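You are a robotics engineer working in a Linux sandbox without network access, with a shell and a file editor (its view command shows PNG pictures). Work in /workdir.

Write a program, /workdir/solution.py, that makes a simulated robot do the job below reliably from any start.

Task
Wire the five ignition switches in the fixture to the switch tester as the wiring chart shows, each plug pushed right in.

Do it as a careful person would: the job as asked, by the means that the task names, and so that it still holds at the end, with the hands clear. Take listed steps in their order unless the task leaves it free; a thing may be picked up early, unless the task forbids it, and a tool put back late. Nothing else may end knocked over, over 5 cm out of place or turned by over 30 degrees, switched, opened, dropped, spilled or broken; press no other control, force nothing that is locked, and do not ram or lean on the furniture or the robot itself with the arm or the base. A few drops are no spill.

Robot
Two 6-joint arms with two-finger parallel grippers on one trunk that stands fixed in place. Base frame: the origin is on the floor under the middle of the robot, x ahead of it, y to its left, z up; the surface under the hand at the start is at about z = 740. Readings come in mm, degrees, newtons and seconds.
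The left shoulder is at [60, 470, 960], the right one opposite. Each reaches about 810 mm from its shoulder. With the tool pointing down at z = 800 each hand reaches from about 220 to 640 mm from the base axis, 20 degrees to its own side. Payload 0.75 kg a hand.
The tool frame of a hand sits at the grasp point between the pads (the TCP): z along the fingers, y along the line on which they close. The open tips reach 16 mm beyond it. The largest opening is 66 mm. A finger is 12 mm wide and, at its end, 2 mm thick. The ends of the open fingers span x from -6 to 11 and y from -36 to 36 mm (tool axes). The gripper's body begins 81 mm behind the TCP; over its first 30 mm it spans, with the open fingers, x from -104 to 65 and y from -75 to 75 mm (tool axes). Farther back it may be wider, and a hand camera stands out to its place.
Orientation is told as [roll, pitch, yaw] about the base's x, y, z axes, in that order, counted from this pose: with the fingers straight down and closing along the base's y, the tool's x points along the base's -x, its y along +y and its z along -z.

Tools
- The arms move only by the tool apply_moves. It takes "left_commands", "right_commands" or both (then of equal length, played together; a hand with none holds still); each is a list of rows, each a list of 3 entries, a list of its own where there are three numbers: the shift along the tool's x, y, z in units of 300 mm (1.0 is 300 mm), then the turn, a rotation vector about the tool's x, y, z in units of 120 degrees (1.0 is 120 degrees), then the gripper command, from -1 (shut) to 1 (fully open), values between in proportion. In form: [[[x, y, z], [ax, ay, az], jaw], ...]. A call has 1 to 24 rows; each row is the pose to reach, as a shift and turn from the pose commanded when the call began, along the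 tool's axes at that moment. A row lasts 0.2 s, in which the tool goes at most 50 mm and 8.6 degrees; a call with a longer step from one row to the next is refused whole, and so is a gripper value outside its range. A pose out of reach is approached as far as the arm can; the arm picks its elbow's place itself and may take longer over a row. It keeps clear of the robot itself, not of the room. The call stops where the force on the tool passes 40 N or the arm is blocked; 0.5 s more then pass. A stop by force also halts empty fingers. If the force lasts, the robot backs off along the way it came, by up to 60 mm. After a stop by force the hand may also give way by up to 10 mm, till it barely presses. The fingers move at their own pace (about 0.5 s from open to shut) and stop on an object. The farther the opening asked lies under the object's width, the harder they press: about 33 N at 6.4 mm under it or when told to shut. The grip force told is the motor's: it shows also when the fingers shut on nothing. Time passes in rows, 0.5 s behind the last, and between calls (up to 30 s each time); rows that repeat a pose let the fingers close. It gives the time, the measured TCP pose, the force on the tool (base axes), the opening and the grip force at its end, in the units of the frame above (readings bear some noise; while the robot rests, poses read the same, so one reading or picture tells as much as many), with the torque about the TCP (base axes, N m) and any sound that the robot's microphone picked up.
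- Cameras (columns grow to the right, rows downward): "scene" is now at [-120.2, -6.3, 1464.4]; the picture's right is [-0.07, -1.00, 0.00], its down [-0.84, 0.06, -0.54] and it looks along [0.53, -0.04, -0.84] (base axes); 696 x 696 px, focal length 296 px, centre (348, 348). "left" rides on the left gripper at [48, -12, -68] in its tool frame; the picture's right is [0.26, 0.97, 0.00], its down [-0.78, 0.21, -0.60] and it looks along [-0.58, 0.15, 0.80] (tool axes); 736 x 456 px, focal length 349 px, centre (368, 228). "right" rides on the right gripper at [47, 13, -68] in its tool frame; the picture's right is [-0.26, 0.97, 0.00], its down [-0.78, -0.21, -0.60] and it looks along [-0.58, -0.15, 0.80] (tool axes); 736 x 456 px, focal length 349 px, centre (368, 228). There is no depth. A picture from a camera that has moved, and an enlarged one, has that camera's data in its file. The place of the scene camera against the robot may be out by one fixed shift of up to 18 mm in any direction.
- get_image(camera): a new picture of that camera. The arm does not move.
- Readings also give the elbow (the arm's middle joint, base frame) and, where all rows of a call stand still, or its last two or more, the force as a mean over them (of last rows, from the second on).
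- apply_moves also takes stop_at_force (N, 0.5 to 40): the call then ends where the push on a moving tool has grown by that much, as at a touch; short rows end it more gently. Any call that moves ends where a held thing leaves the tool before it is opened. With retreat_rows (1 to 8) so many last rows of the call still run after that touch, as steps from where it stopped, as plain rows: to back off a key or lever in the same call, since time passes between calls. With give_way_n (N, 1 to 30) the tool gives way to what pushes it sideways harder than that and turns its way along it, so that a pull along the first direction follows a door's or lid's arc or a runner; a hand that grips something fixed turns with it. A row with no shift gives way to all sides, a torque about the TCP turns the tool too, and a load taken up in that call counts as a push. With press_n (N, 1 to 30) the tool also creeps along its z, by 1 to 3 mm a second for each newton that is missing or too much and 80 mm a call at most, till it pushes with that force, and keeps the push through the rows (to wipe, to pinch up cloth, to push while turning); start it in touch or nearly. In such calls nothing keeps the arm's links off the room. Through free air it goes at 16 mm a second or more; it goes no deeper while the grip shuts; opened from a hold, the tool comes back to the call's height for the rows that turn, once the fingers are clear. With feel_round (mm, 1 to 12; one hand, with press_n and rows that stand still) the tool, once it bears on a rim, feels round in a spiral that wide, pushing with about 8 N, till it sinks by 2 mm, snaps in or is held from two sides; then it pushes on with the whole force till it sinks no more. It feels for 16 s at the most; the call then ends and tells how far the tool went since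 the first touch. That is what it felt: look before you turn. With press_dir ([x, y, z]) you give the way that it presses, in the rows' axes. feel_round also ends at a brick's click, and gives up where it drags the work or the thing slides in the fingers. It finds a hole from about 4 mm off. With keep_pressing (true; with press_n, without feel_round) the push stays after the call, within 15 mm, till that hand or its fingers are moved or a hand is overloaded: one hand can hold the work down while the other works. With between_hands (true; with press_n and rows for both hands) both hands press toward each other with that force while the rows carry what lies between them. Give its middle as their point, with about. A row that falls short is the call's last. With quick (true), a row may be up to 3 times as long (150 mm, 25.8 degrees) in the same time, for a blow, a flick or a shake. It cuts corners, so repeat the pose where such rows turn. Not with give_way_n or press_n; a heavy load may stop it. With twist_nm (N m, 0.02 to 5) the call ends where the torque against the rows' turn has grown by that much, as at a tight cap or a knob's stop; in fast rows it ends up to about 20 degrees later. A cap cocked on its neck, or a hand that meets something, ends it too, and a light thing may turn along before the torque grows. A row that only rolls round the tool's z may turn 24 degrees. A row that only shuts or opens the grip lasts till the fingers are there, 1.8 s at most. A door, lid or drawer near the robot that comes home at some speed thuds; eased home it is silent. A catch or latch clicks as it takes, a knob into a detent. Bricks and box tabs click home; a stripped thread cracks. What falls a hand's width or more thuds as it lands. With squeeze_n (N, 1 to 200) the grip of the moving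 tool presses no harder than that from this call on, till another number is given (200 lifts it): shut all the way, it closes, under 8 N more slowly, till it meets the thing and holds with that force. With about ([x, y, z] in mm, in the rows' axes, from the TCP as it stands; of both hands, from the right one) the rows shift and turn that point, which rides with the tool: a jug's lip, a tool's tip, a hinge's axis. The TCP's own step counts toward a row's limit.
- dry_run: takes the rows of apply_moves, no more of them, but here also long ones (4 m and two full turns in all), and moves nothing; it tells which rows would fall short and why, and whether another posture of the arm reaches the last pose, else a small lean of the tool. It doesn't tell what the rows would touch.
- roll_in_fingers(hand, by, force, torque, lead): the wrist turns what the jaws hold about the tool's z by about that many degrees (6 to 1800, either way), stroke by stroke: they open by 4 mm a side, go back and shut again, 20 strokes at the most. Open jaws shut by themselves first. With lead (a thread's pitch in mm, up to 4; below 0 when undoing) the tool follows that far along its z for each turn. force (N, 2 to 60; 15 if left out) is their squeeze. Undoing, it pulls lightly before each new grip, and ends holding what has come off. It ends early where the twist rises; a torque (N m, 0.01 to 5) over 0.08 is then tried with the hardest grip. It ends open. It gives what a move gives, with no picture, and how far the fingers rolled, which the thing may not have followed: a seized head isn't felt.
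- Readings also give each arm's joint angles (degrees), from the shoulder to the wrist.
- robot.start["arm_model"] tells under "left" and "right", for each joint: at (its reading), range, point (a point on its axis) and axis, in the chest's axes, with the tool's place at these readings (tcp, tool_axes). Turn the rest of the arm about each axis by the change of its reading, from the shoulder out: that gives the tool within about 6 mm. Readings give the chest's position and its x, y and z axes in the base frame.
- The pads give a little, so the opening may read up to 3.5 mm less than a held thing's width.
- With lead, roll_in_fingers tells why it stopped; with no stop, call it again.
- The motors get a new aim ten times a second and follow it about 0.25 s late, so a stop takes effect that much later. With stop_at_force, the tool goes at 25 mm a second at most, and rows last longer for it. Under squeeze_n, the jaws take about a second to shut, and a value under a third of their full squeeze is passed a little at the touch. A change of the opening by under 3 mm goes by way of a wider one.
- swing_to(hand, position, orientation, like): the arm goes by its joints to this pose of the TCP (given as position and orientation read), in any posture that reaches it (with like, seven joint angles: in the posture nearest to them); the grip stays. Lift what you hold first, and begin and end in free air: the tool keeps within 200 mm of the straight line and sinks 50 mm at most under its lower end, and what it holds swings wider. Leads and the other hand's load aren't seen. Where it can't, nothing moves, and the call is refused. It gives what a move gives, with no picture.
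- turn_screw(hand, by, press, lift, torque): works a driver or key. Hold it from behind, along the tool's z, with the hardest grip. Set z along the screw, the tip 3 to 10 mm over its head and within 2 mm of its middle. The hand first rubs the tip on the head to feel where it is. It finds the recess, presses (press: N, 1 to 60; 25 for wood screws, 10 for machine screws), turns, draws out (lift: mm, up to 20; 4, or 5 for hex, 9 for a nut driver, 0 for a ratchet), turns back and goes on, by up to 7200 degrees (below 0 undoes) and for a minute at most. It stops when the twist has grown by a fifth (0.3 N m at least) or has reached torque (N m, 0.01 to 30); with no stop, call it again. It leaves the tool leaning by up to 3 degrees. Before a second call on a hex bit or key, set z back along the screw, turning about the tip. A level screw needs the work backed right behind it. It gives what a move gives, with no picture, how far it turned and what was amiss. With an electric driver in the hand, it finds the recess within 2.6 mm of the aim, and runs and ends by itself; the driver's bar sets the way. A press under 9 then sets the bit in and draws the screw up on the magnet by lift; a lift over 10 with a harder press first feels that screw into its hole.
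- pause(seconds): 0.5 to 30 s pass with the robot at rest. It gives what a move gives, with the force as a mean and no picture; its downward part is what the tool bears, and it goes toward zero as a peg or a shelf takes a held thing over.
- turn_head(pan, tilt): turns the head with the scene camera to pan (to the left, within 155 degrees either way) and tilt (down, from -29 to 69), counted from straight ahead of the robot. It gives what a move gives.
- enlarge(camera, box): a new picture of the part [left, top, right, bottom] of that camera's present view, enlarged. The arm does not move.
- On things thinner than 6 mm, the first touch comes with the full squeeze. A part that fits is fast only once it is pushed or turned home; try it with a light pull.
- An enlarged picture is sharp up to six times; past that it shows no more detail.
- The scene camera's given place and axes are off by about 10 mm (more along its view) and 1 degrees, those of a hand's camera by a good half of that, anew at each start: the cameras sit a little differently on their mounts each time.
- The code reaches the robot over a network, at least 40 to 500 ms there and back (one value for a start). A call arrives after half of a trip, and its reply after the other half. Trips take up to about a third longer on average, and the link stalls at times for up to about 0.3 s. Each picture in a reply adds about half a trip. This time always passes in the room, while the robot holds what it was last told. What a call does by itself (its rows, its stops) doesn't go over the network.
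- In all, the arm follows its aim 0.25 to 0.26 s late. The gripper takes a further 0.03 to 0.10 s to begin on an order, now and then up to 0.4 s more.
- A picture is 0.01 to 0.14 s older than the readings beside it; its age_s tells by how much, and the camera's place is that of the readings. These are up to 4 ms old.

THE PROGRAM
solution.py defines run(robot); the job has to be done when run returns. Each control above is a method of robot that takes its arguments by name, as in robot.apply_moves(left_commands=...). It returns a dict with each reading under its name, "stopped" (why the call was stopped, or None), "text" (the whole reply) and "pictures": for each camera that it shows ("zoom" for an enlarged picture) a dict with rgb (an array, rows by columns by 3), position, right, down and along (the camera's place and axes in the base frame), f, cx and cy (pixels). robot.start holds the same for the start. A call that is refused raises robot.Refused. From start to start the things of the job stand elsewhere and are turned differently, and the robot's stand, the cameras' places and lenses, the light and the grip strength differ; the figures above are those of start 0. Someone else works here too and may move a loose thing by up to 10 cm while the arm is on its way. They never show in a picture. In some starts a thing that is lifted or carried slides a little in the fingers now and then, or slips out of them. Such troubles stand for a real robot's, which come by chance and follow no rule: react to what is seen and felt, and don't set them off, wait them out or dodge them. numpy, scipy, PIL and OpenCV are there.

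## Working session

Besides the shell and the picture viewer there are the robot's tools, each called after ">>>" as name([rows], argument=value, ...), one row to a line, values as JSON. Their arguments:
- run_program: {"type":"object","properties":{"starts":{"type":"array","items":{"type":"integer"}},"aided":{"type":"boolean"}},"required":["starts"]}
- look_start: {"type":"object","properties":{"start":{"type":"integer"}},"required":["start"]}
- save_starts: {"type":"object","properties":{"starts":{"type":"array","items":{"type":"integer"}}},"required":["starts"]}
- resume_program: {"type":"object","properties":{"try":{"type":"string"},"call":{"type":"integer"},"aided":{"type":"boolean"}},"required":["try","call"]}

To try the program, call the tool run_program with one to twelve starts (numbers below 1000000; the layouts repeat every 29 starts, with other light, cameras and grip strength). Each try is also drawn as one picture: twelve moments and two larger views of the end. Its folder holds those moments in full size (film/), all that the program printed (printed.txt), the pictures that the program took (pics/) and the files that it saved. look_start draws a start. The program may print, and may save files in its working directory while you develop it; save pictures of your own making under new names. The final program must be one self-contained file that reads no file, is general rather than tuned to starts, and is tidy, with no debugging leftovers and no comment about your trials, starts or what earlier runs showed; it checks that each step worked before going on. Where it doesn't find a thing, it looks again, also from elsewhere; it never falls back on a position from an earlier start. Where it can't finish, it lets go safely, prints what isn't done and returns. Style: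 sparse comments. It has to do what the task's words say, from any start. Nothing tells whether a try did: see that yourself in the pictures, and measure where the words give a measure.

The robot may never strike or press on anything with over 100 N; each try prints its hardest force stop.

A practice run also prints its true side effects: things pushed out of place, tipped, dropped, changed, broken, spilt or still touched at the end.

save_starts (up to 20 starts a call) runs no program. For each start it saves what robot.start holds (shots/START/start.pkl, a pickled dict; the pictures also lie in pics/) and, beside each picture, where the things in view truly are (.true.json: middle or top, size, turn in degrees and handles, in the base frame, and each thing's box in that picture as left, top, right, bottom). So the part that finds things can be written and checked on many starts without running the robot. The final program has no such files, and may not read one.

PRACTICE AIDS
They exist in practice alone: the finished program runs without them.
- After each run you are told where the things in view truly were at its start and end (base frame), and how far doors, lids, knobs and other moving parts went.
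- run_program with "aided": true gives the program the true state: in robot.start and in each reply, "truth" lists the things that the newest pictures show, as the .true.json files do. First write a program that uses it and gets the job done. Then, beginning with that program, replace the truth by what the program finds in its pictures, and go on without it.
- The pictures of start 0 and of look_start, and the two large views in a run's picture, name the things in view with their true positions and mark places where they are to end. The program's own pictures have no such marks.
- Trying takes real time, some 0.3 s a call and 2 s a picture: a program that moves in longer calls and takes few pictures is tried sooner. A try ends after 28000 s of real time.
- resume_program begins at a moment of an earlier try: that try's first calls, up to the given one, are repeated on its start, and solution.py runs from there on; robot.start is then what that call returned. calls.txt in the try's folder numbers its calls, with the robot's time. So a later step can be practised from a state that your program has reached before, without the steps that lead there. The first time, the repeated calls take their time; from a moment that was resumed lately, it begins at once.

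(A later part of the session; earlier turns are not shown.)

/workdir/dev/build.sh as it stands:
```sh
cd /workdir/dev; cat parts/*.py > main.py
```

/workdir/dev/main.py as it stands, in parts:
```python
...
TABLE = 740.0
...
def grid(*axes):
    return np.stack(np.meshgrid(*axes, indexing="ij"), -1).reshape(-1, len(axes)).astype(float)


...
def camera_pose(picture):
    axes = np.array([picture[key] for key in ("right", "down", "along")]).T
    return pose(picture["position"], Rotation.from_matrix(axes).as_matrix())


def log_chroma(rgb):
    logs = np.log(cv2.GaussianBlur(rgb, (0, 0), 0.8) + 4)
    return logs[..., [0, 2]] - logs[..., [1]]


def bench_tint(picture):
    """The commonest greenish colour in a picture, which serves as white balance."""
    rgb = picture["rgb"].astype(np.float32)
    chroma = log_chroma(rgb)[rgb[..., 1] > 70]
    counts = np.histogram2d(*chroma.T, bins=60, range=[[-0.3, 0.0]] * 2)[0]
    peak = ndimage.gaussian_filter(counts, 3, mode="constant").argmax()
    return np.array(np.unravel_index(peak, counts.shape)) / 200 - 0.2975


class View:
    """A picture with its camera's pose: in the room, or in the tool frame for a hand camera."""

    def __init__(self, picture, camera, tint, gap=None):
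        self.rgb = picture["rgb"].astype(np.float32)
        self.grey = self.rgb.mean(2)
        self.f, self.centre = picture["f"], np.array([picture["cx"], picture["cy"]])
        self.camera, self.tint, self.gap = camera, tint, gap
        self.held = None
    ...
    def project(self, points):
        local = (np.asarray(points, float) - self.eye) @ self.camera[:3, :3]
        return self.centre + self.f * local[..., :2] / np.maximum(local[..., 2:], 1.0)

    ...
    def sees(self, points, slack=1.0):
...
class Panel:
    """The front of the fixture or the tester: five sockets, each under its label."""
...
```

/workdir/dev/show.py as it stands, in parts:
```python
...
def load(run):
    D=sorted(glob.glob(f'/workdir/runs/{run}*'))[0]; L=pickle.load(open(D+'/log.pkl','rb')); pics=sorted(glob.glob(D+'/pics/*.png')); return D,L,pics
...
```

View /workdir/view/a.png

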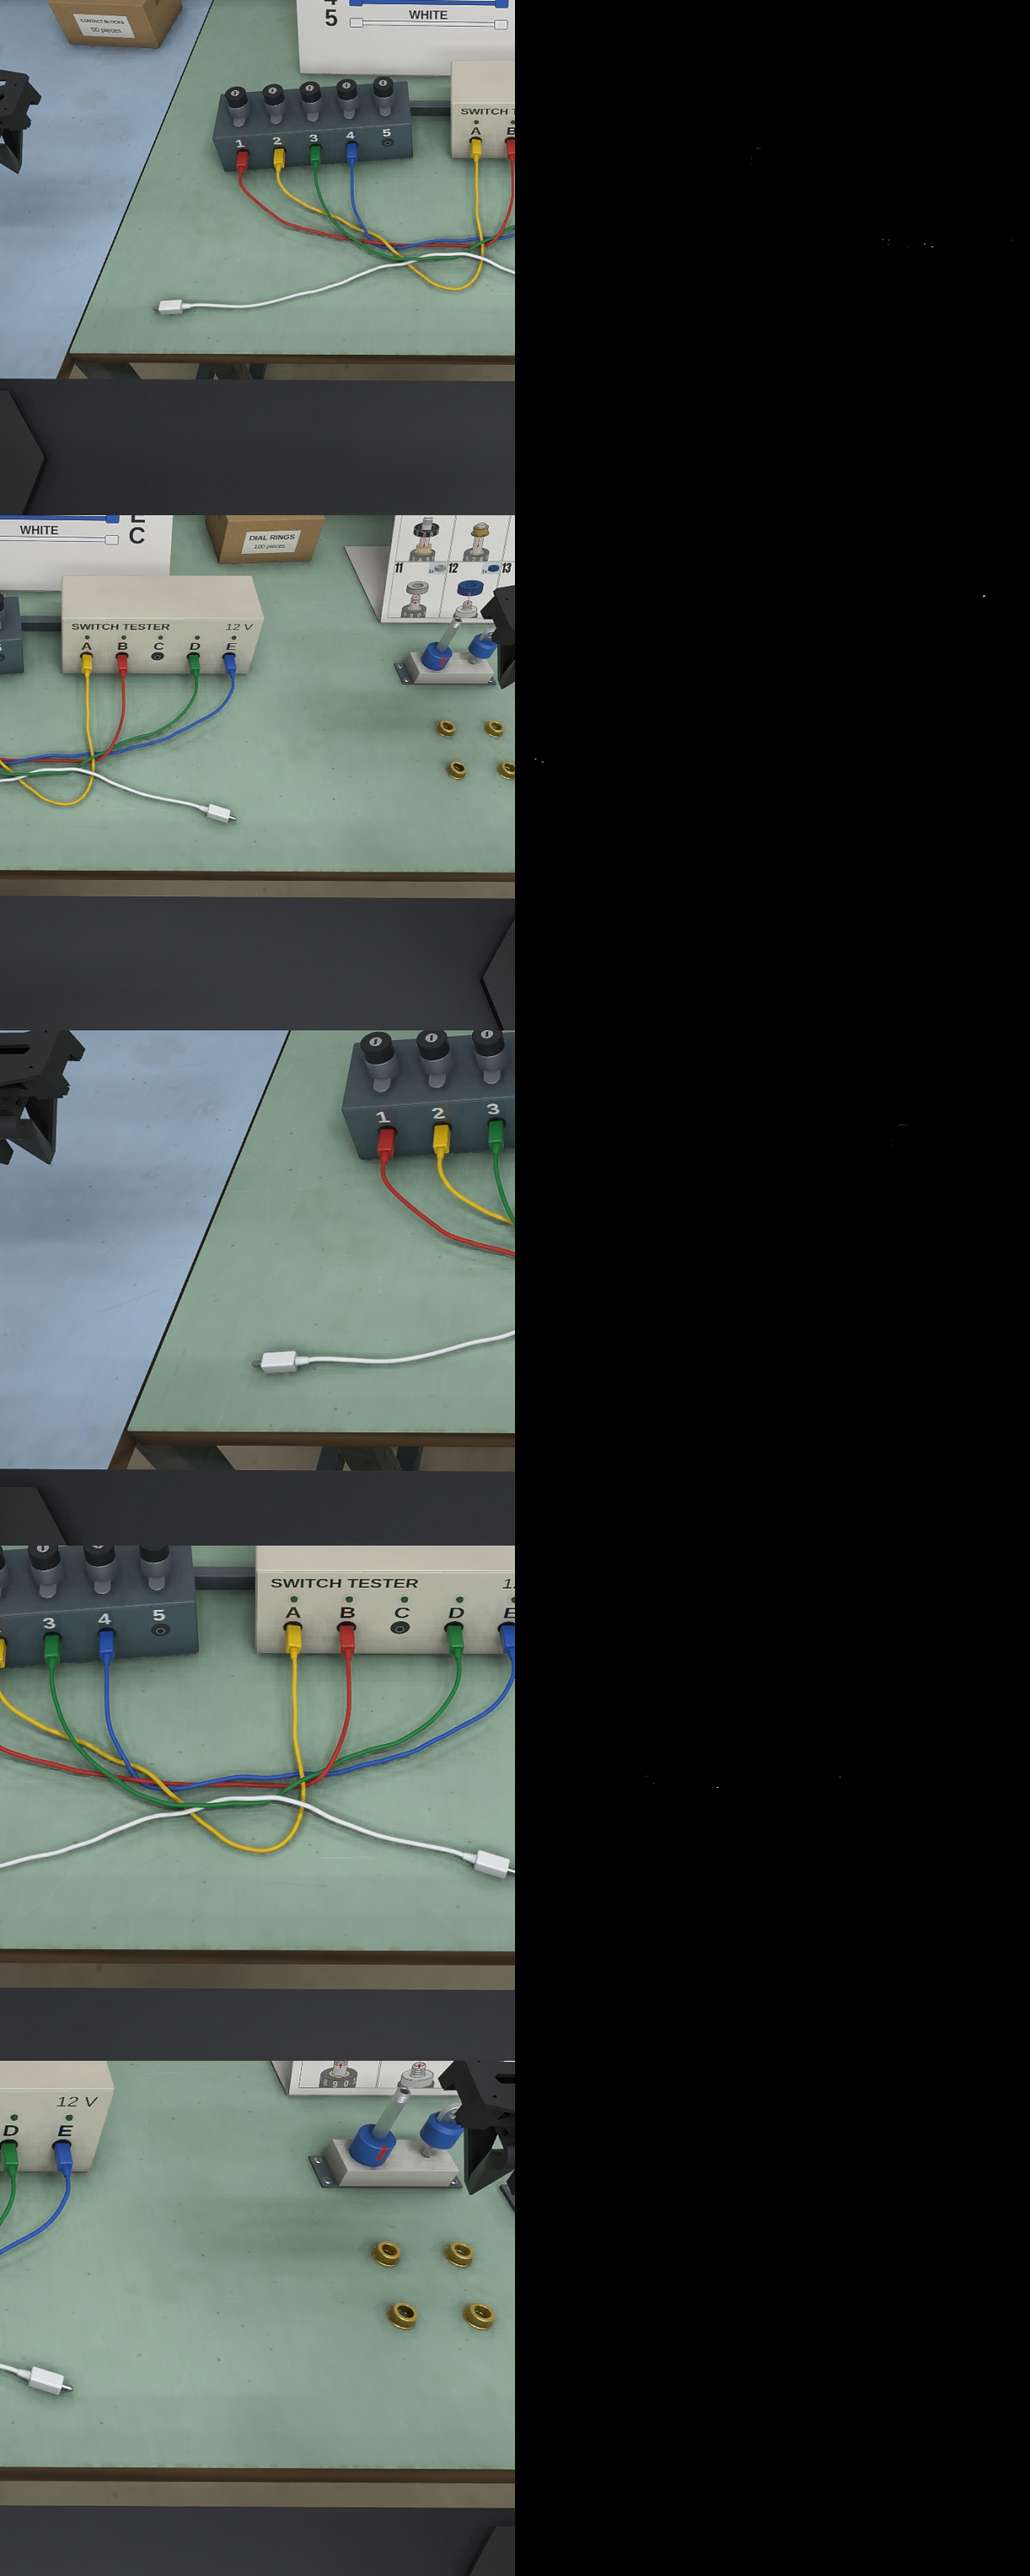

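```bash
cd /workdir/dev
python3 - <<'EOF'
import re
p='parts/b_view.py'; s=open(p).read()
old=s[s.index('def bench_tint'):s.index('class View')]
new='''def bench_tint(picture):
    """The colour of the bench top in a picture, which serves as white balance."""
    view = View(picture, camera_pose(picture), None)
    points = grid(np.arange(250, 460, 4), np.arange(-340, 341, 4), [TABLE])
    columns, rows = view.project(points[view.sees(points)]).astype(int).T
    return np.median(log_chroma(view.rgb)[rows, columns][view.rgb[rows, columns, 1] > 70], 0)


'''
open(p,'w').write(s.replace(old,new))
EOF
cp main.py main_old.py; sh build.sh; cat > w2.py <<'EOF'
from show import *
import main_old as O
np.set_printoptions(precision=3,suppress=True,linewidth=200)
for s in range(40):
    st=pickle.load(open(f'/workdir/shots/{s}/start.pkl','rb'))
    out=[]
    for c in ('scene','left','right'):
        p=st['pictures'][c]; t=bench_tint(p); o=O.bench_tint(p)
        v=View(p,camera_pose(p),t); P=grid(np.arange(250, 460, 4), np.arange(-340, 341, 4), [TABLE]); cc,rr=v.project(P[v.sees(P)]).astype(int).T
        ch=log_chroma(v.rgb)[rr,cc][v.rgb[rr,cc,1]>70]
        out.append(f'{c[0]} {t} d{np.abs(t-o).max():.3f} n{len(ch)} in{(norm(ch-t,axis=1)<0.04).mean():.2f} g{np.median(v.rgb[rr,cc,1]):.0f}')
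    print(s,' | '.join(out))
EOF
python3 w2.py
```

```text
0 s [-0.121 -0.114] d0.004 n8330 in0.74 g167 | l [-0.085 -0.137] d0.003 n4468 in0.84 g186 | r [-0.13  -0.115] d0.007 n2666 in0.88 g140
1 s [-0.141 -0.093] d0.002 n8940 in0.74 g182 | l [-0.191 -0.049] d0.001 n4866 in0.89 g182 | r [-0.141 -0.109] d0.004 n4767 in0.84 g179
2 s [-0.17  -0.115] d0.002 n8997 in0.79 g139 | l [-0.142 -0.097] d0.001 n4843 in0.88 g137 | r [-0.134 -0.127] d0.005 n2648 in0.84 g102
3 s [-0.158 -0.089] d0.002 n8803 in0.73 g150 | l [-0.135 -0.102] d0.002 n4829 in0.85 g159 | r [-0.109 -0.116] d0.003 n5071 in0.81 g143
4 s [-0.132 -0.124] d0.003 n8656 in0.72 g132 | l [-0.105 -0.126] d0.002 n6006 in0.84 g164 | r [-0.111 -0.133] d0.004 n4641 in0.85 g158
5 s [-0.155 -0.105] d0.152 n8921 in0.78 g156 | l [-0.149 -0.108] d0.001 n4563 in0.86 g171 | r [-0.085 -0.158] d0.004 n2804 in0.89 g192
6 s [-0.126 -0.118] d0.004 n8540 in0.73 g123 | l [-0.146 -0.097] d0.010 n2892 in0.87 g144 | r [-0.117 -0.11 ] d0.008 n4837 in0.84 g148
7 s [-0.089 -0.185] d0.002 n8328 in0.77 g130 | l [-0.112 -0.148] d0.006 n2968 in0.89 g155 | r [-0.101 -0.166] d0.007 n4689 in0.88 g138
8 s [-0.193 -0.081] d0.001 n8599 in0.78 g124 | l [-0.203 -0.072] d0.005 n4529 in0.88 g140 | r [-0.237 -0.055] d0.002 n2829 in0.85 g135
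9 s [-0.198  0.014] d0.016 n8714 in0.61 g167 | l [-0.169 -0.054] d0.004 n4697 in0.79 g149 | r [-0.164 -0.062] d0.005 n2707 in0.88 g159
10 s [-0.128 -0.101] d0.001 n8398 in0.72 g149 | l [-0.092 -0.138] d0.004 n6605 in0.83 g174 | r [-0.097 -0.132] d0.005 n4577 in0.88 g147
11 s [-0.053 -0.161] d0.001 n8920 in0.78 g125 | l [-0.112 -0.093] d0.000 n6588 in0.90 g145 | r [-0.116 -0.139] d0.007 n4808 in0.85 g155
12 s [-0.149 -0.128] d0.004 n8763 in0.74 g142 | l [-0.136 -0.105] d0.002 n4662 in0.87 g152 | r [-0.147 -0.121] d0.007 n4644 in0.82 g161
13 s [-0.103 -0.164] d0.003 n9018 in0.72 g157 | l [-0.114 -0.145] d0.003 n4823 in0.82 g195 | r [-0.138 -0.153] d0.005 n5266 in0.79 g192
14 s [-0.121 -0.184] d0.152 n9016 in0.73 g151 | l [-0.115 -0.155] d0.003 n5958 in0.87 g134 | r [-0.102 -0.186] d0.003 n6183 in0.83 g128
15 s [-0.147 -0.116] d0.002 n8195 in0.73 g177 | l [-0.181 -0.046] d0.001 n6847 in0.88 g187 | r [-0.207 -0.077] d0.000 n4858 in0.87 g177
16 s [-0.127 -0.093] d0.005 n8791 in0.77 g149 | l [-0.125 -0.095] d0.003 n2653 in0.88 g150 | r [-0.162 -0.085] d0.005 n4393 in0.83 g145
17 s [-0.18  -0.133] d0.172 n8874 in0.73 g122 | l [-0.157 -0.125] d0.003 n6393 in0.87 g136 | r [-0.13  -0.201] d0.006 n4813 in0.82 g144
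18 s [-0.125 -0.138] d0.002 n8766 in0.73 g117 | l [-0.112 -0.138] d0.010 n2889 in0.82 g143 | r [-0.107 -0.164] d0.006 n4804 in0.88 g130
19 s [-0.202 -0.125] d0.165 n7894 in0.67 g126 | l [-0.087 -0.157] d0.005 n4667 in0.87 g141 | r [-0.117 -0.158] d0.001 n4566 in0.89 g139
20 s [-0.104 -0.162] d0.003 n8671 in0.64 g153 | l [-0.135 -0.142] d0.003 n6442 in0.82 g180 | r [-0.144 -0.142] d0.003 n4639 in0.79 g165
21 s [-0.158 -0.109] d0.003 n8907 in0.78 g138 | l [-0.141 -0.106] d0.007 n4649 in0.90 g156 | r [-0.133 -0.107] d0.005 n2937 in0.89 g137
22 s [-0.146 -0.131] d0.003 n8871 in0.72 g159 | l [-0.095 -0.138] d0.002 n5478 in0.83 g154 | r [-0.12  -0.133] d0.002 n6430 in0.84 g172
23 s [-0.101 -0.138] d0.004 n8661 in0.72 g115 | l [-0.125 -0.105] d0.003 n4620 in0.87 g154 | r [-0.108 -0.131] d0.001 n4763 in0.84 g130
24 s [-0.126 -0.191] d0.002 n8659 in0.71 g128 | l [-0.11  -0.214] d0.003 n4454 in0.90 g137 | r [-0.084 -0.217] d0.004 n4760 in0.83 g134
25 s [-0.15  -0.157] d0.002 n8819 in0.74 g138 | l [-0.123 -0.143] d0.001 n5156 in0.84 g157 | r [-0.123 -0.148] d0.009 n549 in0.89 g143
26 s [-0.105 -0.134] d0.004 n8724 in0.78 g169 | l [-0.136 -0.109] d0.006 n4790 in0.87 g155 | r [-0.114 -0.136] d0.004 n4586 in0.90 g136
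27 s [-0.059 -0.159] d0.003 n8944 in0.75 g152 | l [-0.081 -0.141] d0.006 n4817 in0.85 g146 | r [-0.063 -0.182] d0.001 n6389 in0.85 g128
28 s [-0.197 -0.076] d0.002 n8929 in0.74 g128 | l [-0.165 -0.107] d0.002 n4747 in0.85 g149 | r [-0.164 -0.094] d0.003 n3037 in0.84 g140
29 s [-0.151 -0.119] d0.148 n8592 in0.70 g175 | l [-0.147 -0.122] d0.001 n6419 in0.81 g167 | r [-0.17  -0.112] d0.005 n4744 in0.86 g208
30 s [-0.199 -0.098] d0.001 n8656 in0.76 g142 | l [-0.15  -0.101] d0.002 n6583 in0.85 g157 | r [-0.129 -0.116] d0.004 n4660 in0.83 g144
31 s [-0.174 -0.084] d0.003 n8765 in0.80 g138 | l [-0.202 -0.045] d0.003 n6515 in0.87 g153 | r [-0.147 -0.086] d0.007 n4695 in0.84 g138
32 s [-0.176 -0.118] d0.169 n8734 in0.80 g124 | l [-0.158 -0.132] d0.001 n6448 in0.88 g143 | r [-0.181 -0.137] d0.002 n3045 in0.83 g139
33 s [-0.083 -0.195] d0.003 n8449 in0.69 g145 | l [-0.138 -0.135] d0.007 n4777 in0.83 g165 | r [-0.102 -0.156] d0.007 n4516 in0.86 g152
34 s [-0.129 -0.081] d0.006 n8406 in0.75 g142 | l [-0.104 -0.086] d0.003 n6735 in0.83 g155 | r [-0.135 -0.08 ] d0.008 n2770 in0.92 g153
35 s [-0.144 -0.092] d0.006 n8699 in0.71 g112 | l [-0.182 -0.069] d0.008 n2504 in0.87 g135 | r [-0.164 -0.051] d0.006 n4517 in0.87 g116
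36 s [-0.174 -0.118] d0.166 n8151 in0.81 g125 | l [-0.151 -0.121] d0.002 n4606 in0.87 g126 | r [-0.159 -0.133] d0.005 n6139 in0.88 g125
37 s [-0.182 -0.109] d0.165 n8738 in0.78 g137 | l [-0.109 -0.12 ] d0.004 n6956 in0.87 g150 | r [-0.126 -0.125] d0.003 n3156 in0.83 g149
38 s [-0.13  -0.093] d0.003 n8965 in0.70 g161 | l [-0.104 -0.121] d0.003 n4626 in0.82 g148 | r [-0.155 -0.08 ] d0.002 n2733 in0.87 g169
39 s [-0.145 -0.134] d0.003 n8389 in0.72 g155 | l [-0.118 -0.124] d0.004 n3127 in0.89 g184 | r [-0.133 -0.124] d0.004 n4708 in0.86 g187
```

```bash
cd /workdir/dev && python3 - <<'EOF'
p='parts/b_view.py'; s=open(p).read()
old=s[s.index('def bench_tint'):s.index('class View')]
new='''def bench_tint(picture):
    """The colour of the green bench top in a picture, which serves as white balance."""
    view = View(picture, camera_pose(picture), None)
    points = grid(np.arange(240, 640, 4), np.arange(-380, 381, 4), [TABLE])
    columns, rows = view.project(points[view.sees(points)]).astype(int).T
    chroma = log_chroma(view.rgb)[rows, columns][view.rgb[rows, columns, 1] > 70]
    return np.median(chroma[(chroma.sum(1) < -0.12) & (np.abs(chroma).max(1) < 0.3)], 0)


'''
open(p,'w').write(s.replace(old,new))
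EOF
sh build.sh; python3 w2.py | awk '{print}' | sed -E 's/ n[0-9]+ in[0-9.]+ g[0-9]+//g' | sed -n '6p;10p;15p;20p;26p'; cd ..; grep -h -A3 " grasp " runs/015_*/log.txt runs/014_*/log.txt | grep -v "^--" | grep -E "grasp|down|held|TROU" | sed -E 's/^\[[0-9]+\] +//' | awk '/^grasp/{if(l)print l; l=$2" r"$3" y"$4" t"$5" l"$6; next} /^down/{sub(/.*err /,""); l=l" | "$0; next} {l=l" | "$0} END{print l}' | tr -s ' ' | awk '$1>1.5' | head -70
```

```text
5 s [-0.156 -0.109] d0.153 | l [-0.151 -0.109] d0.003 | r [-0.086 -0.162] d0.002
9 s [-0.201  0.01 ] d0.012 | l [-0.174 -0.055] d0.002 | r [-0.167 -0.067] d0.001
14 s [-0.122 -0.183] d0.151 | l [-0.116 -0.158] d0.001 | r [-0.102 -0.186] d0.003
19 s [-0.202 -0.129] d0.164 | l [-0.087 -0.162] d0.001 | r [-0.117 -0.161] d0.004
25 s [-0.149 -0.157] d0.002 | l [-0.126 -0.144] d0.003 | r [-0.126 -0.155] d0.002
7.3 r12 y24 t0 l18 | [ 1. -0.4 1.5] [-12.3 -2.6 15.5] | held 48 [-1.4 -0. -3.1] [ 0. 2.6 -0.9] gap 11.7
2.9 r9 y0 t0 l-12 | [ 0.4 -0.8 -0.9] [-3.5 5.1 2.3] | held 56 [ 1.7 0.1 -1.6] [ 1.2 -4.2 0.2] gap 12.0
5.9 r11 y-18 t0 l-18 | [-0. -0.6 1. ] [-6.6 1.5 9.7] | held 45 [ 0.2 0.1 -2.3] [-0.1 -4.2 0.4] gap 11.9
3.7 r11 y6 t0 l18 | [-0.5 -1.7 2.9] [-11.6 -6.3 12.4] | held 44 [-3. -0.1 -1.8] [0.1 4.2 0.7] gap 12.0
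2.0 r12 y0 t0 l12 | [-0.5 -0.1 1.6] [-8. -3.6 10.2] | held 50 [-0.2 -0.1 -0.8] [0.4 1.6 0.1] gap 12.1
2.6 r10 y0 t0 l-12 | [-0.2 -0.2 0.2] [-5.4 3.9 4. ] | held 52 [ 1.1 0.1 -1. ] [-0.5 -1.6 0.1] gap 11.6
2.8 r11 y-6 t0 l-12 | [1.6 0.8 1.8] [-12.1 3.9 9.8] | held 55 [-2.9 0. -1.3] [0.8 1.2 1.4] gap 12.0
3.0 r12 y0 t0 l18 | [ 0.7 -0.3 2.3] [-11.9 -7. 9.8] | held 56 [-2. -0.3 -5.8] [-1.7 0.6 -0.7] gap 11.8
4.6 r101 y-24 t0 l0 | [-0.5 -0.5 1.1] [-1.7 3. 8.4] | held 50 [ 1. 0.1 -0.4] [-0.5 0.5 1. ] gap 11.9
2.0 r54 y0 t0 l-12 | [-0.3 -1.2 -2.5] [-3.1 3.5 4.2] | held 54 [ 1.7 -0.1 -1.2] [ 0.5 -2.4 0.4] gap 11.9
2.7 r11 y6 t0 l12 | [0.6 0.1 1.2] [-6.9 -5.1 5.7] | held 43 [-2.2 0. -0.8] [ 0.2 -0.1 0.3] gap 11.9
4.0 r11 y0 t-6 l-12 | [ 0.1 1.4 -0.9] [-6.3 2.1 6.4] | held 52 [0. 0. 1.6] [-0.6 -8.3 -0.2] gap 11.8
2.0 r19 y0 t0 l-12 | [-0. 0.7 -1.3] [-4.1 1.5 5.6] | held 40 [ 0.9 -0.1 -0.6] [ 0.2 -1.2 -1.1] gap 11.9
2.7 r10 y0 t-6 l0 | [-0.2 -0.4 -0.9] [-2.3 0.4 9. ] | held 55 [ 0.6 -0.1 0.3] [ 0.2 -7.1 0.1] gap 12.0
5.1 r14 y-12 t0 l-18 | [-0.3 -0.7 0.1] [-0.7 0.4 2.3] | held 58 [-0.6 -0. 0. ] [-0.6 -3.2 0.3] gap 12.0
5.8 r14 y12 t0 l24 | [ 1. -0.7 0.1] [-9.9 -5.4 9.5] | held 46 [-0.9 -0. -2.8] [ 0. -2.5 0.1] gap 11.8
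3.7 r15 y-6 t0 l-18 | [0.4 0.4 1.1] [-9.7 3.8 11.2] | held 49 [-1.4 -0. -1.5] [-0.9 0.4 0.1] gap 11.8
4.1 r58 y0 t0 l24 | [-0.4 0.3 0.1] [ 1.4 -1.7 5.5] | held 49 [ 0.2 0. -7.7] [-0.5 -0.4 -0.7] gap 12.0 | put down [360. 130. 747.9] 45
2.6 r10 y0 t0 l12 | [-0. -0.5 0.1] [-5.1 -2. 7.8] | held 50 [ 1. -0. -1.7] [-0.9 -1.9 -0.6] gap 12.0
6.0 r13 y-18 t0 l-18 | [-1.6 -1.2 0.7] [-2.2 1.7 2.2] | held 52 [ 4.2 0.1 -0.5] [-0.1 -7.2 -0.4] gap 12.1
3.1 r93 y0 t0 l-18 | [ 1. 0.6 -0.2] [ 2. -0.7 6.1] | held 37 [ 1.1 -0.2 -5.5] [ 0.9 -0.2 0.5] gap 11.9
4.7 r82 y6 t0 l24 | [ 0.1 -0.2 1.1] [0.2 0. 8.7] | TROUBLE the white plug is not in the fingers
4.7 r13 y12 t0 l18 | [ 2.9 -1.8 2. ] [-11.8 -6.2 16.5] | held 43 [-1.5 -0.3 -3.1] [-1.6 2.6 -0.4] gap 12.0
4.7 r6 y0 t0 l0 | [ 0.4 1.9 -1.3] [1.8 0.8 2.1] | held 23 [2.1 1.1 0.7] [1.1 1.4 1.5] gap 17.2 | put down [ 330. -280. 747.9] 70
4.0 r11 y0 t-6 l12 | [-0.1 -0.8 -0.9] [-10.2 -1.6 7.9] | held 56 [ 2.2 -0.2 -1.7] [-0.8 -8.2 0.4] gap 12.2
24.4 r1 y-30 t0 l-12 | [-0.3 -0.8 -0.6] [-5.2 5.9 4.6] | held 51 [ 1.6 0. -1.6] [-0. -6. -0.2] gap 12.1
5.0 r10 y0 t0 l24 | [ 0.7 -0.9 0.8] [-7.5 -6.3 4.9] | held 52 [-0.7 -0.1 -7.4] [-2.8 0.4 0.1] gap 12.0 | put down [ 300. -210. 747.9] 70
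18.1 r2 y-6 t0 l-24 | [ 0.3 0.1 -0.9] [-10. 5.2 6.5] | held 60 [ 3.2 0.4 -6.4] [ 1.5 -2. 0.5] gap 12.3
4.9 r14 y6 t0 l24 | [0.9 0.4 0.4] [-8.6 -5.8 6.1] | held 55 [-0. -0.1 -1.5] [-0.8 -5.4 -0.1] gap 11.9
2.0 r12 y0 t0 l-12 | [ 1.3 0. -0.7] [-6.3 2.6 5.5] | held 54 [ 0.2 0.1 -0.3] [-0.5 -3.6 0.9] gap 12.1
7.6 r10 y-6 t-6 l-24 | [ 0.7 -2.9 2.3] [-3.3 2.5 5.6] | held 57 [-1.1 -0.1 -0.9] [-0.2 -8.3 1.3] gap 11.8
3.2 r11 y0 t0 l-18 | [ 1.2 0.5 -0.6] [-7.9 5.7 5. ] | held 53 [ 0.4 0.2 -1.2] [ 0.3 -2.3 -0. ] gap 11.8
4.9 r10 y12 t0 l18 | [ 0.4 -1.1 -0.1] [-10.3 -4.4 9.3] | held 52 [ 2.6 -0.3 -3.9] [-1.2 -1.8 0.6] gap 11.9
4.1 r8 y-6 t0 l-12 | [-0.3 -2.3 -0.1] [-2.8 4. 3. ] | held 46 [-0.7 -0.1 0.4] [-1.1 1.2 0.3] gap 11.9
2.0 r12 y0 t0 l-12 | [0.4 0. 1.3] [-5.1 2.8 7.4] | held 48 [-2.5 -0.1 -1. ] [-0.6 1.4 0.1] gap 12.0
3.7 r11 y-12 t0 l-12 | [-0.1 -0.8 -0. ] [-1.2 0.2 5.1] | held 47 [ 0.3 0. -0.4] [ 0.3 -2.6 1.4] gap 11.9
2.6 r66 y0 t0 l12 | [ 1.4 0.8 -0.1] [-0.6 0.6 7.5] | held 42 [-1.4 -0. -0.8] [-0.1 -2. -0.8] gap 11.8
```

```bash
cd /workdir; grep -h -A3 " grasp " runs/015_*/log.txt runs/014_*/log.txt | grep -E "held" | sed -E 's/.*held ([0-9]+) \[(.*)\] \[(.*)\] gap (.*)/\1 \2 \3 \4/' | python3 -c "
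import sys,numpy as np
np.set_printoptions(precision=1,suppress=True)
A=np.array([[float(x) for x in l.split()] for l in sys.stdin])
print(len(A)); print(np.percentile(A,[0,2,10,50,90,98,100],axis=0))"; grep -n -B6 -A12 "not in the fingers" runs/015_start28/log.txt | cut -c1-170
```

```text
134
[[23.  -5.7 -0.5 -7.7 -2.8 -8.3 -2.5 11.5]
 [31.3 -4.6 -0.3 -6.4 -1.3 -7.5 -1.2 11.6]
 [38.  -2.8 -0.1 -2.2 -0.6 -3.6 -0.9 11.7]
 [46.   0.  -0.  -0.3 -0.1 -0.2  0.1 11.9]
 [54.   2.2  0.1  0.3  0.4  2.5  0.9 12.1]
 [57.3  3.3  0.2  1.1  1.   4.1  1.4 12.3]
 [60.   4.3  1.1  4.7  1.5 29.4  1.5 17.2]]
383-[127]   dry left hand would fall short: row 2 (row 2: the arm would meet the robot's body; short by 14.0 mm and 0.0 degrees; no clear posture 
384-[127]   dry left hand would fall short: row 2 (row 2: the arm would meet the robot's body; short by 52.0 mm and 1.0 degrees; no clear posture 
385-[127]   dry left hand would fall short: row 2 (row 2: the arm would meet the robot's body; short by 8.0 mm and 0.0 degrees; no clear posture r
386-[127]   dry left hand would fall short: row 2 (row 2: the arm would meet the robot's body; short by 56.0 mm and 1.0 degrees; no clear posture 
387-[127]   grasp 4.7 82 6 0 24 err [ 0.1  0.3 -1.1] [ 0.1 -1.3  1.7]
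388-[127]   down 18.2 err [ 0.1 -0.2  1.1] [0.2 0.  8.7]
389:[127] TROUBLE the white plug is not in the fingers
390-[128]   face 422 355 [0.4 0.  0. ] -0.0
391-[128]   depth red 1.00 76 [-0.1 -0.   0. ] [-1.9 -1.8  0. ]
392-[128]   depth yellow 1.00 78 [ 0.1 -0.   0. ] [-1.1 -2.7 -0.2]
393-[128]   depth green 1.00 68 [-0.5  0.1  0. ] [1.4 0.9 0.3]
394-[128]   depth blue 0.97 74 [-0.   0.1  0. ] [-1.9 -2.1 -0.4]
395-[129]   face 443 443 [ 1.1  0.  -0. ] -0.0
396-[129]   depth red 0.99 64 [-0.1  0.1 -0. ] [-2.1 -0.1  0.2]
397-[129]   depth yellow 1.00 70 [-0.4 -0.4  0.3] [-6.6 -1.6  0.2]
398-[129]   depth green 1.00 68 [-0.4 -0.   0. ] [-6.5  1.  -0.3]
399-[129]   depth blue 0.99 70 [-0.2  0.  -0. ] [-7.3  0.6 -0.4]
400-[129]   depth white 0.86 76 [-0.1 -0.1  0. ] [ 1.8 -1.9  0.3]
401-[131]   weak white 0.61 [ 381.9 -174.4  746.4]
```

```bash
cd /workdir
for d in runs/015_*; do echo "$(basename $d) $(grep -c ' enter ' $d/log.txt) $(grep -c ' more ' $d/log.txt)"; done | tr '\n' ';'; echo; grep -E "^\[[0-9]+\] (red|yel|gre|blu|whi|PRE)|held|enter|push|more" runs/015_start18/log.txt | sed -E 's/^\[[0-9]+\] +//' | tr -s ' ' | awk '/^push/{p=$0; next} {if(p){print "   last",p; p=""} print}' | cut -c1-110 | head -120
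```

```text
015_start11 13 11;015_start15 11 11;015_start18 22 10;015_start2 11 4;015_start23 10 10;015_start28 9 10;015_start3 10 11;015_start5 8 8;015_start6 13 10;015_start7 11 10;
red 1 [ 415.2 -240.8 746.4] -88
held 47 [-1.6 0. -0.1] [ 0.1 -0.1 0.2] gap 12.2
held 48 [-1.6 0. -0.1] [ 0.4 0.2 -0.6] gap 12.2
enter [-8.8 0.4 -1.5] [-9. -7.9 4.2]
   last push 17 [-0.8 0.2 -0.9] [-25.1 -9.3 3.8] ['heard: snap']
more 20 [-0.6 0.3 -0.9] [-28.9 -10.2 5.8] ['heard: snap']
red 0 [383.8 298.1 746.4] 112
held 48 [-0.7 0. -0.4] [-0.2 0.3 -0.2] gap 12.0
held 53 [-0.7 -0. -0.3] [-0.3 -0.3 0.1] gap 12.1
enter [-11.8 -0.6 -1.7] [-13.5 3.4 6.6]
   last push 9 [-11.6 -0.6 -1.9] [-12. -1.9 4.7] []
held 50 [-1.2 0. 0.2] [-0.2 1.5 -1.7] gap 12.0
enter [-11.6 0.2 -1.7] [-15.5 3.8 7.8]
   last push 9 [-8.8 -0.6 -0.9] [-8.6 -1. 2.1] []
held 56 [-1.6 0. 0.3] [-0.1 -5.3 -1. ] gap 12.0
enter [-9.2 -0.9 1.6] [-11.9 3.4 6.2]
   last push 13 [-2.8 -0.9 1.6] [-15.5 2.8 3.6] ['heard: snap']
more 17 [-2.4 -1. 1.4] [-25.4 2.6 6.6] ['heard: snap']
yellow 1 [ 331.6 -285.4 746.4] -96
held 48 [-2.3 0. 0.2] [ 0.3 1.5 -0.5] gap 12.0
held 50 [-2.6 0.1 0.2] [ 0.2 1.1 -0.8] gap 12.0
enter [-7.7 0.8 0.8] [-11.6 -11.6 4.6]
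   last push 13 [-1.7 0.8 1. ] [-17.6 -7.2 1. ] ['heard: snap']
more 17 [-0.2 0.7 0.8] [-23.4 -9. 4.4] ['heard: snap']
yellow 0 [410.4 279.8 746.4] 48
held 54 [ 1.7 -0.1 -1.2] [ 0.5 -2.4 0.4] gap 11.9
held 70 [ 1.1 -0.1 -0.6] [ 1.4 -2.3 0.9] gap 11.9
enter [-11.4 -0.4 -1.8] [-13.4 3.1 5.9]
   last push 9 [-11.1 -0.6 -2.2] [-13.4 -0.8 6.5] []
held 70 [ 1.2 -0.1 -0.8] [ 0.6 -3.8 0.8] gap 11.8
enter [-9.1 -0.4 1.2] [-12.2 3.8 5.9]
   last push 13 [-4.2 -0.6 1.2] [-15.4 2.5 2.3] ['heard: snap']
more 17 [-3.2 -0.3 1.1] [-25.3 3.5 6.6] ['heard: snap']
blue 0 [392. 394.1 746.4] 100
held 48 [-1.2 -0.1 -0.3] [-0.4 -0.2 1.4] gap 12.3
held 56 [-1.4 -0.1 -0. ] [-0.8 -0.2 1. ] gap 12.2
enter [-12. -0.9 -0.1] [-13.9 8. 6.8]
   last push 9 [-8.9 -0.3 0.7] [-10.9 1.7 4.2] []
held 56 [-1.7 -0.1 0.1] [-0.5 -3.4 0.1] gap 12.1
enter [-12.2 -1. -0.8] [-14.6 8.1 7. ]
   last push 9 [-12. -1. -1.2] [-9.9 0.4 5.9] []
held 58 [-1.9 -0.1 0.1] [-0.4 -5.7 -0.1] gap 12.1
enter [-10.9 -0.8 -0.3] [-14.7 7.4 5.4]
   last push 13 [-3.5 -0.4 0.9] [-17.3 4.5 1.9] ['heard: snap']
more 17 [-2.6 -0.7 0.7] [-27.2 7.8 6.3] ['heard: snap']
blue 1 [ 478.2 -120.4 746.4] -84
held 43 [-2.2 0. -0.8] [ 0.2 -0.1 0.3] gap 11.9
held 48 [-2.5 0.1 -0.5] [ 0.5 0.7 -0.5] gap 11.9
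enter [-8.5 -0. -0.6] [-8.7 -5.9 5.2]
   last push 17 [-0.7 -0.2 -0.2] [-15.8 -0.8 0.3] ['heard: snap']
more 20 [ 0.2 -0.4 -0.4] [-25.8 -6.3 5.1] ['heard: snap']
white 0 [351.1 381.8 746.4] 88
held 36 [ 4.3 0. -1.5] [-0.3 -0.5 0.3] gap 12.2
held 54 [ 2.2 -0.1 -0. ] [0.3 0.8 0.6] gap 12.2
enter [-14.1 -3.5 -3.5] [-11.3 7.2 2.7]
   last push 5 [-14. -3.6 -3.6] [-3.8 -3.6 2.5] []
held 51 [ 2.2 -0.1 -0. ] [0.2 0.8 0.5] gap 12.2
enter [-14.2 -2.5 -3.1] [-12.9 7.9 2.6]
   last push 9 [-14.1 -3. -4. ] [-7.5 -3.8 2.3] []
held 53 [ 2.2 -0.1 -0. ] [0.2 0.7 0.5] gap 12.2
enter [-13.3 -1. -0.1] [-15.9 11.8 8.6]
   last push 9 [-12.9 -1.1 -0.2] [-12.4 0.8 5.8] []
held 52 [ 2. -0.1 0.2] [0.1 0. 0.8] gap 12.2
enter [-9. -0.7 0.6] [-11. 8.2 5.7]
   last push 13 [-2.2 -0.5 1.1] [-15. 3.7 1. ] ['heard: snap']
more 17 [-1.8 -0.5 0.8] [-26.9 7.1 6.4] ['heard: snap']
white 1 [ 338. -171.8 746.4] -76
held 33 [ 1.9 0. -0.1] [0.4 1.5 0.8] gap 11.8
held 42 [1.2 0.1 0.1] [0.2 1. 0.4] gap 11.8
enter [-9.2 0.7 -0.9] [-11.3 -9.8 4.7]
   last push 9 [-8.4 0.9 -0.7] [-17.1 -7.2 5.3] []
held 42 [1.2 0.1 0.1] [ 0.3 -1.5 -0.1] gap 11.8
enter [-8.7 0.5 1.1] [-10.8 -8.9 3.7]
   last push 13 [-1.2 0.4 0.9] [-16. -3.9 1.9] ['heard: snap']
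more 17 [-0.9 0.5 0.7] [-29.3 -11.8 6.4] ['heard: snap']
green 0 [280.6 327. 746.4] 84
held 45 [-3.2 -0.1 -0.2] [-0.2 3.2 1.4] gap 12.1
held 50 [-3.1 -0.1 -0.3] [-1. 3.2 1.2] gap 12.1
enter [-11.2 -1. -0.5] [-16.1 7.5 8.8]
   last push 9 [-8.2 -0.4 0.2] [-11.9 2.2 3.9] []
held 50 [-3.7 -0.1 0.1] [-0.5 -0.7 0.4] gap 12.0
enter [-11.1 -1. -0. ] [-15.3 7.7 8.5]
   last push 9 [-10.7 -0.9 -0.1] [-14.8 3.5 6.2] []
held 55 [-3.4 0. -0.4] [-0.7 -3.9 0.4] gap 12.0
enter [-9.2 -0.5 1.6] [-12.2 5.9 7.2]
   last push 13 [-2.8 -0.6 1.4] [-15. 2.7 2.2] ['heard: snap']
more 17 [-2.3 -0.4 1.3] [-27.6 4.6 6.8] ['heard: snap']
green 1 [ 276.1 -191.2 746.4] -92
held 41 [-0.3 0. -0.4] [ 0.3 -1.2 -0.9] gap 11.7
held 46 [-0.5 0. -0.4] [ 0.5 -0.3 -1.2] gap 11.7
enter [-9.1 0.1 -2. ] [-11. -8. 4.]
   last push 9 [-8.4 0.2 -1.9] [-15.1 -1.9 5.6] []
held 46 [-0.7 0.1 -0.2] [ 0.5 -0.1 -1. ] gap 11.7
enter [-8.7 -0.3 -1.3] [-9.4 -7.4 3. ]
   last push 17 [-0.8 -0.3 -0.1] [-25.4 -7.8 4.9] ['heard: snap']
more 20 [-0.6 -0.3 -0.2] [-28.1 -7.9 6.2] ['heard: snap']
```

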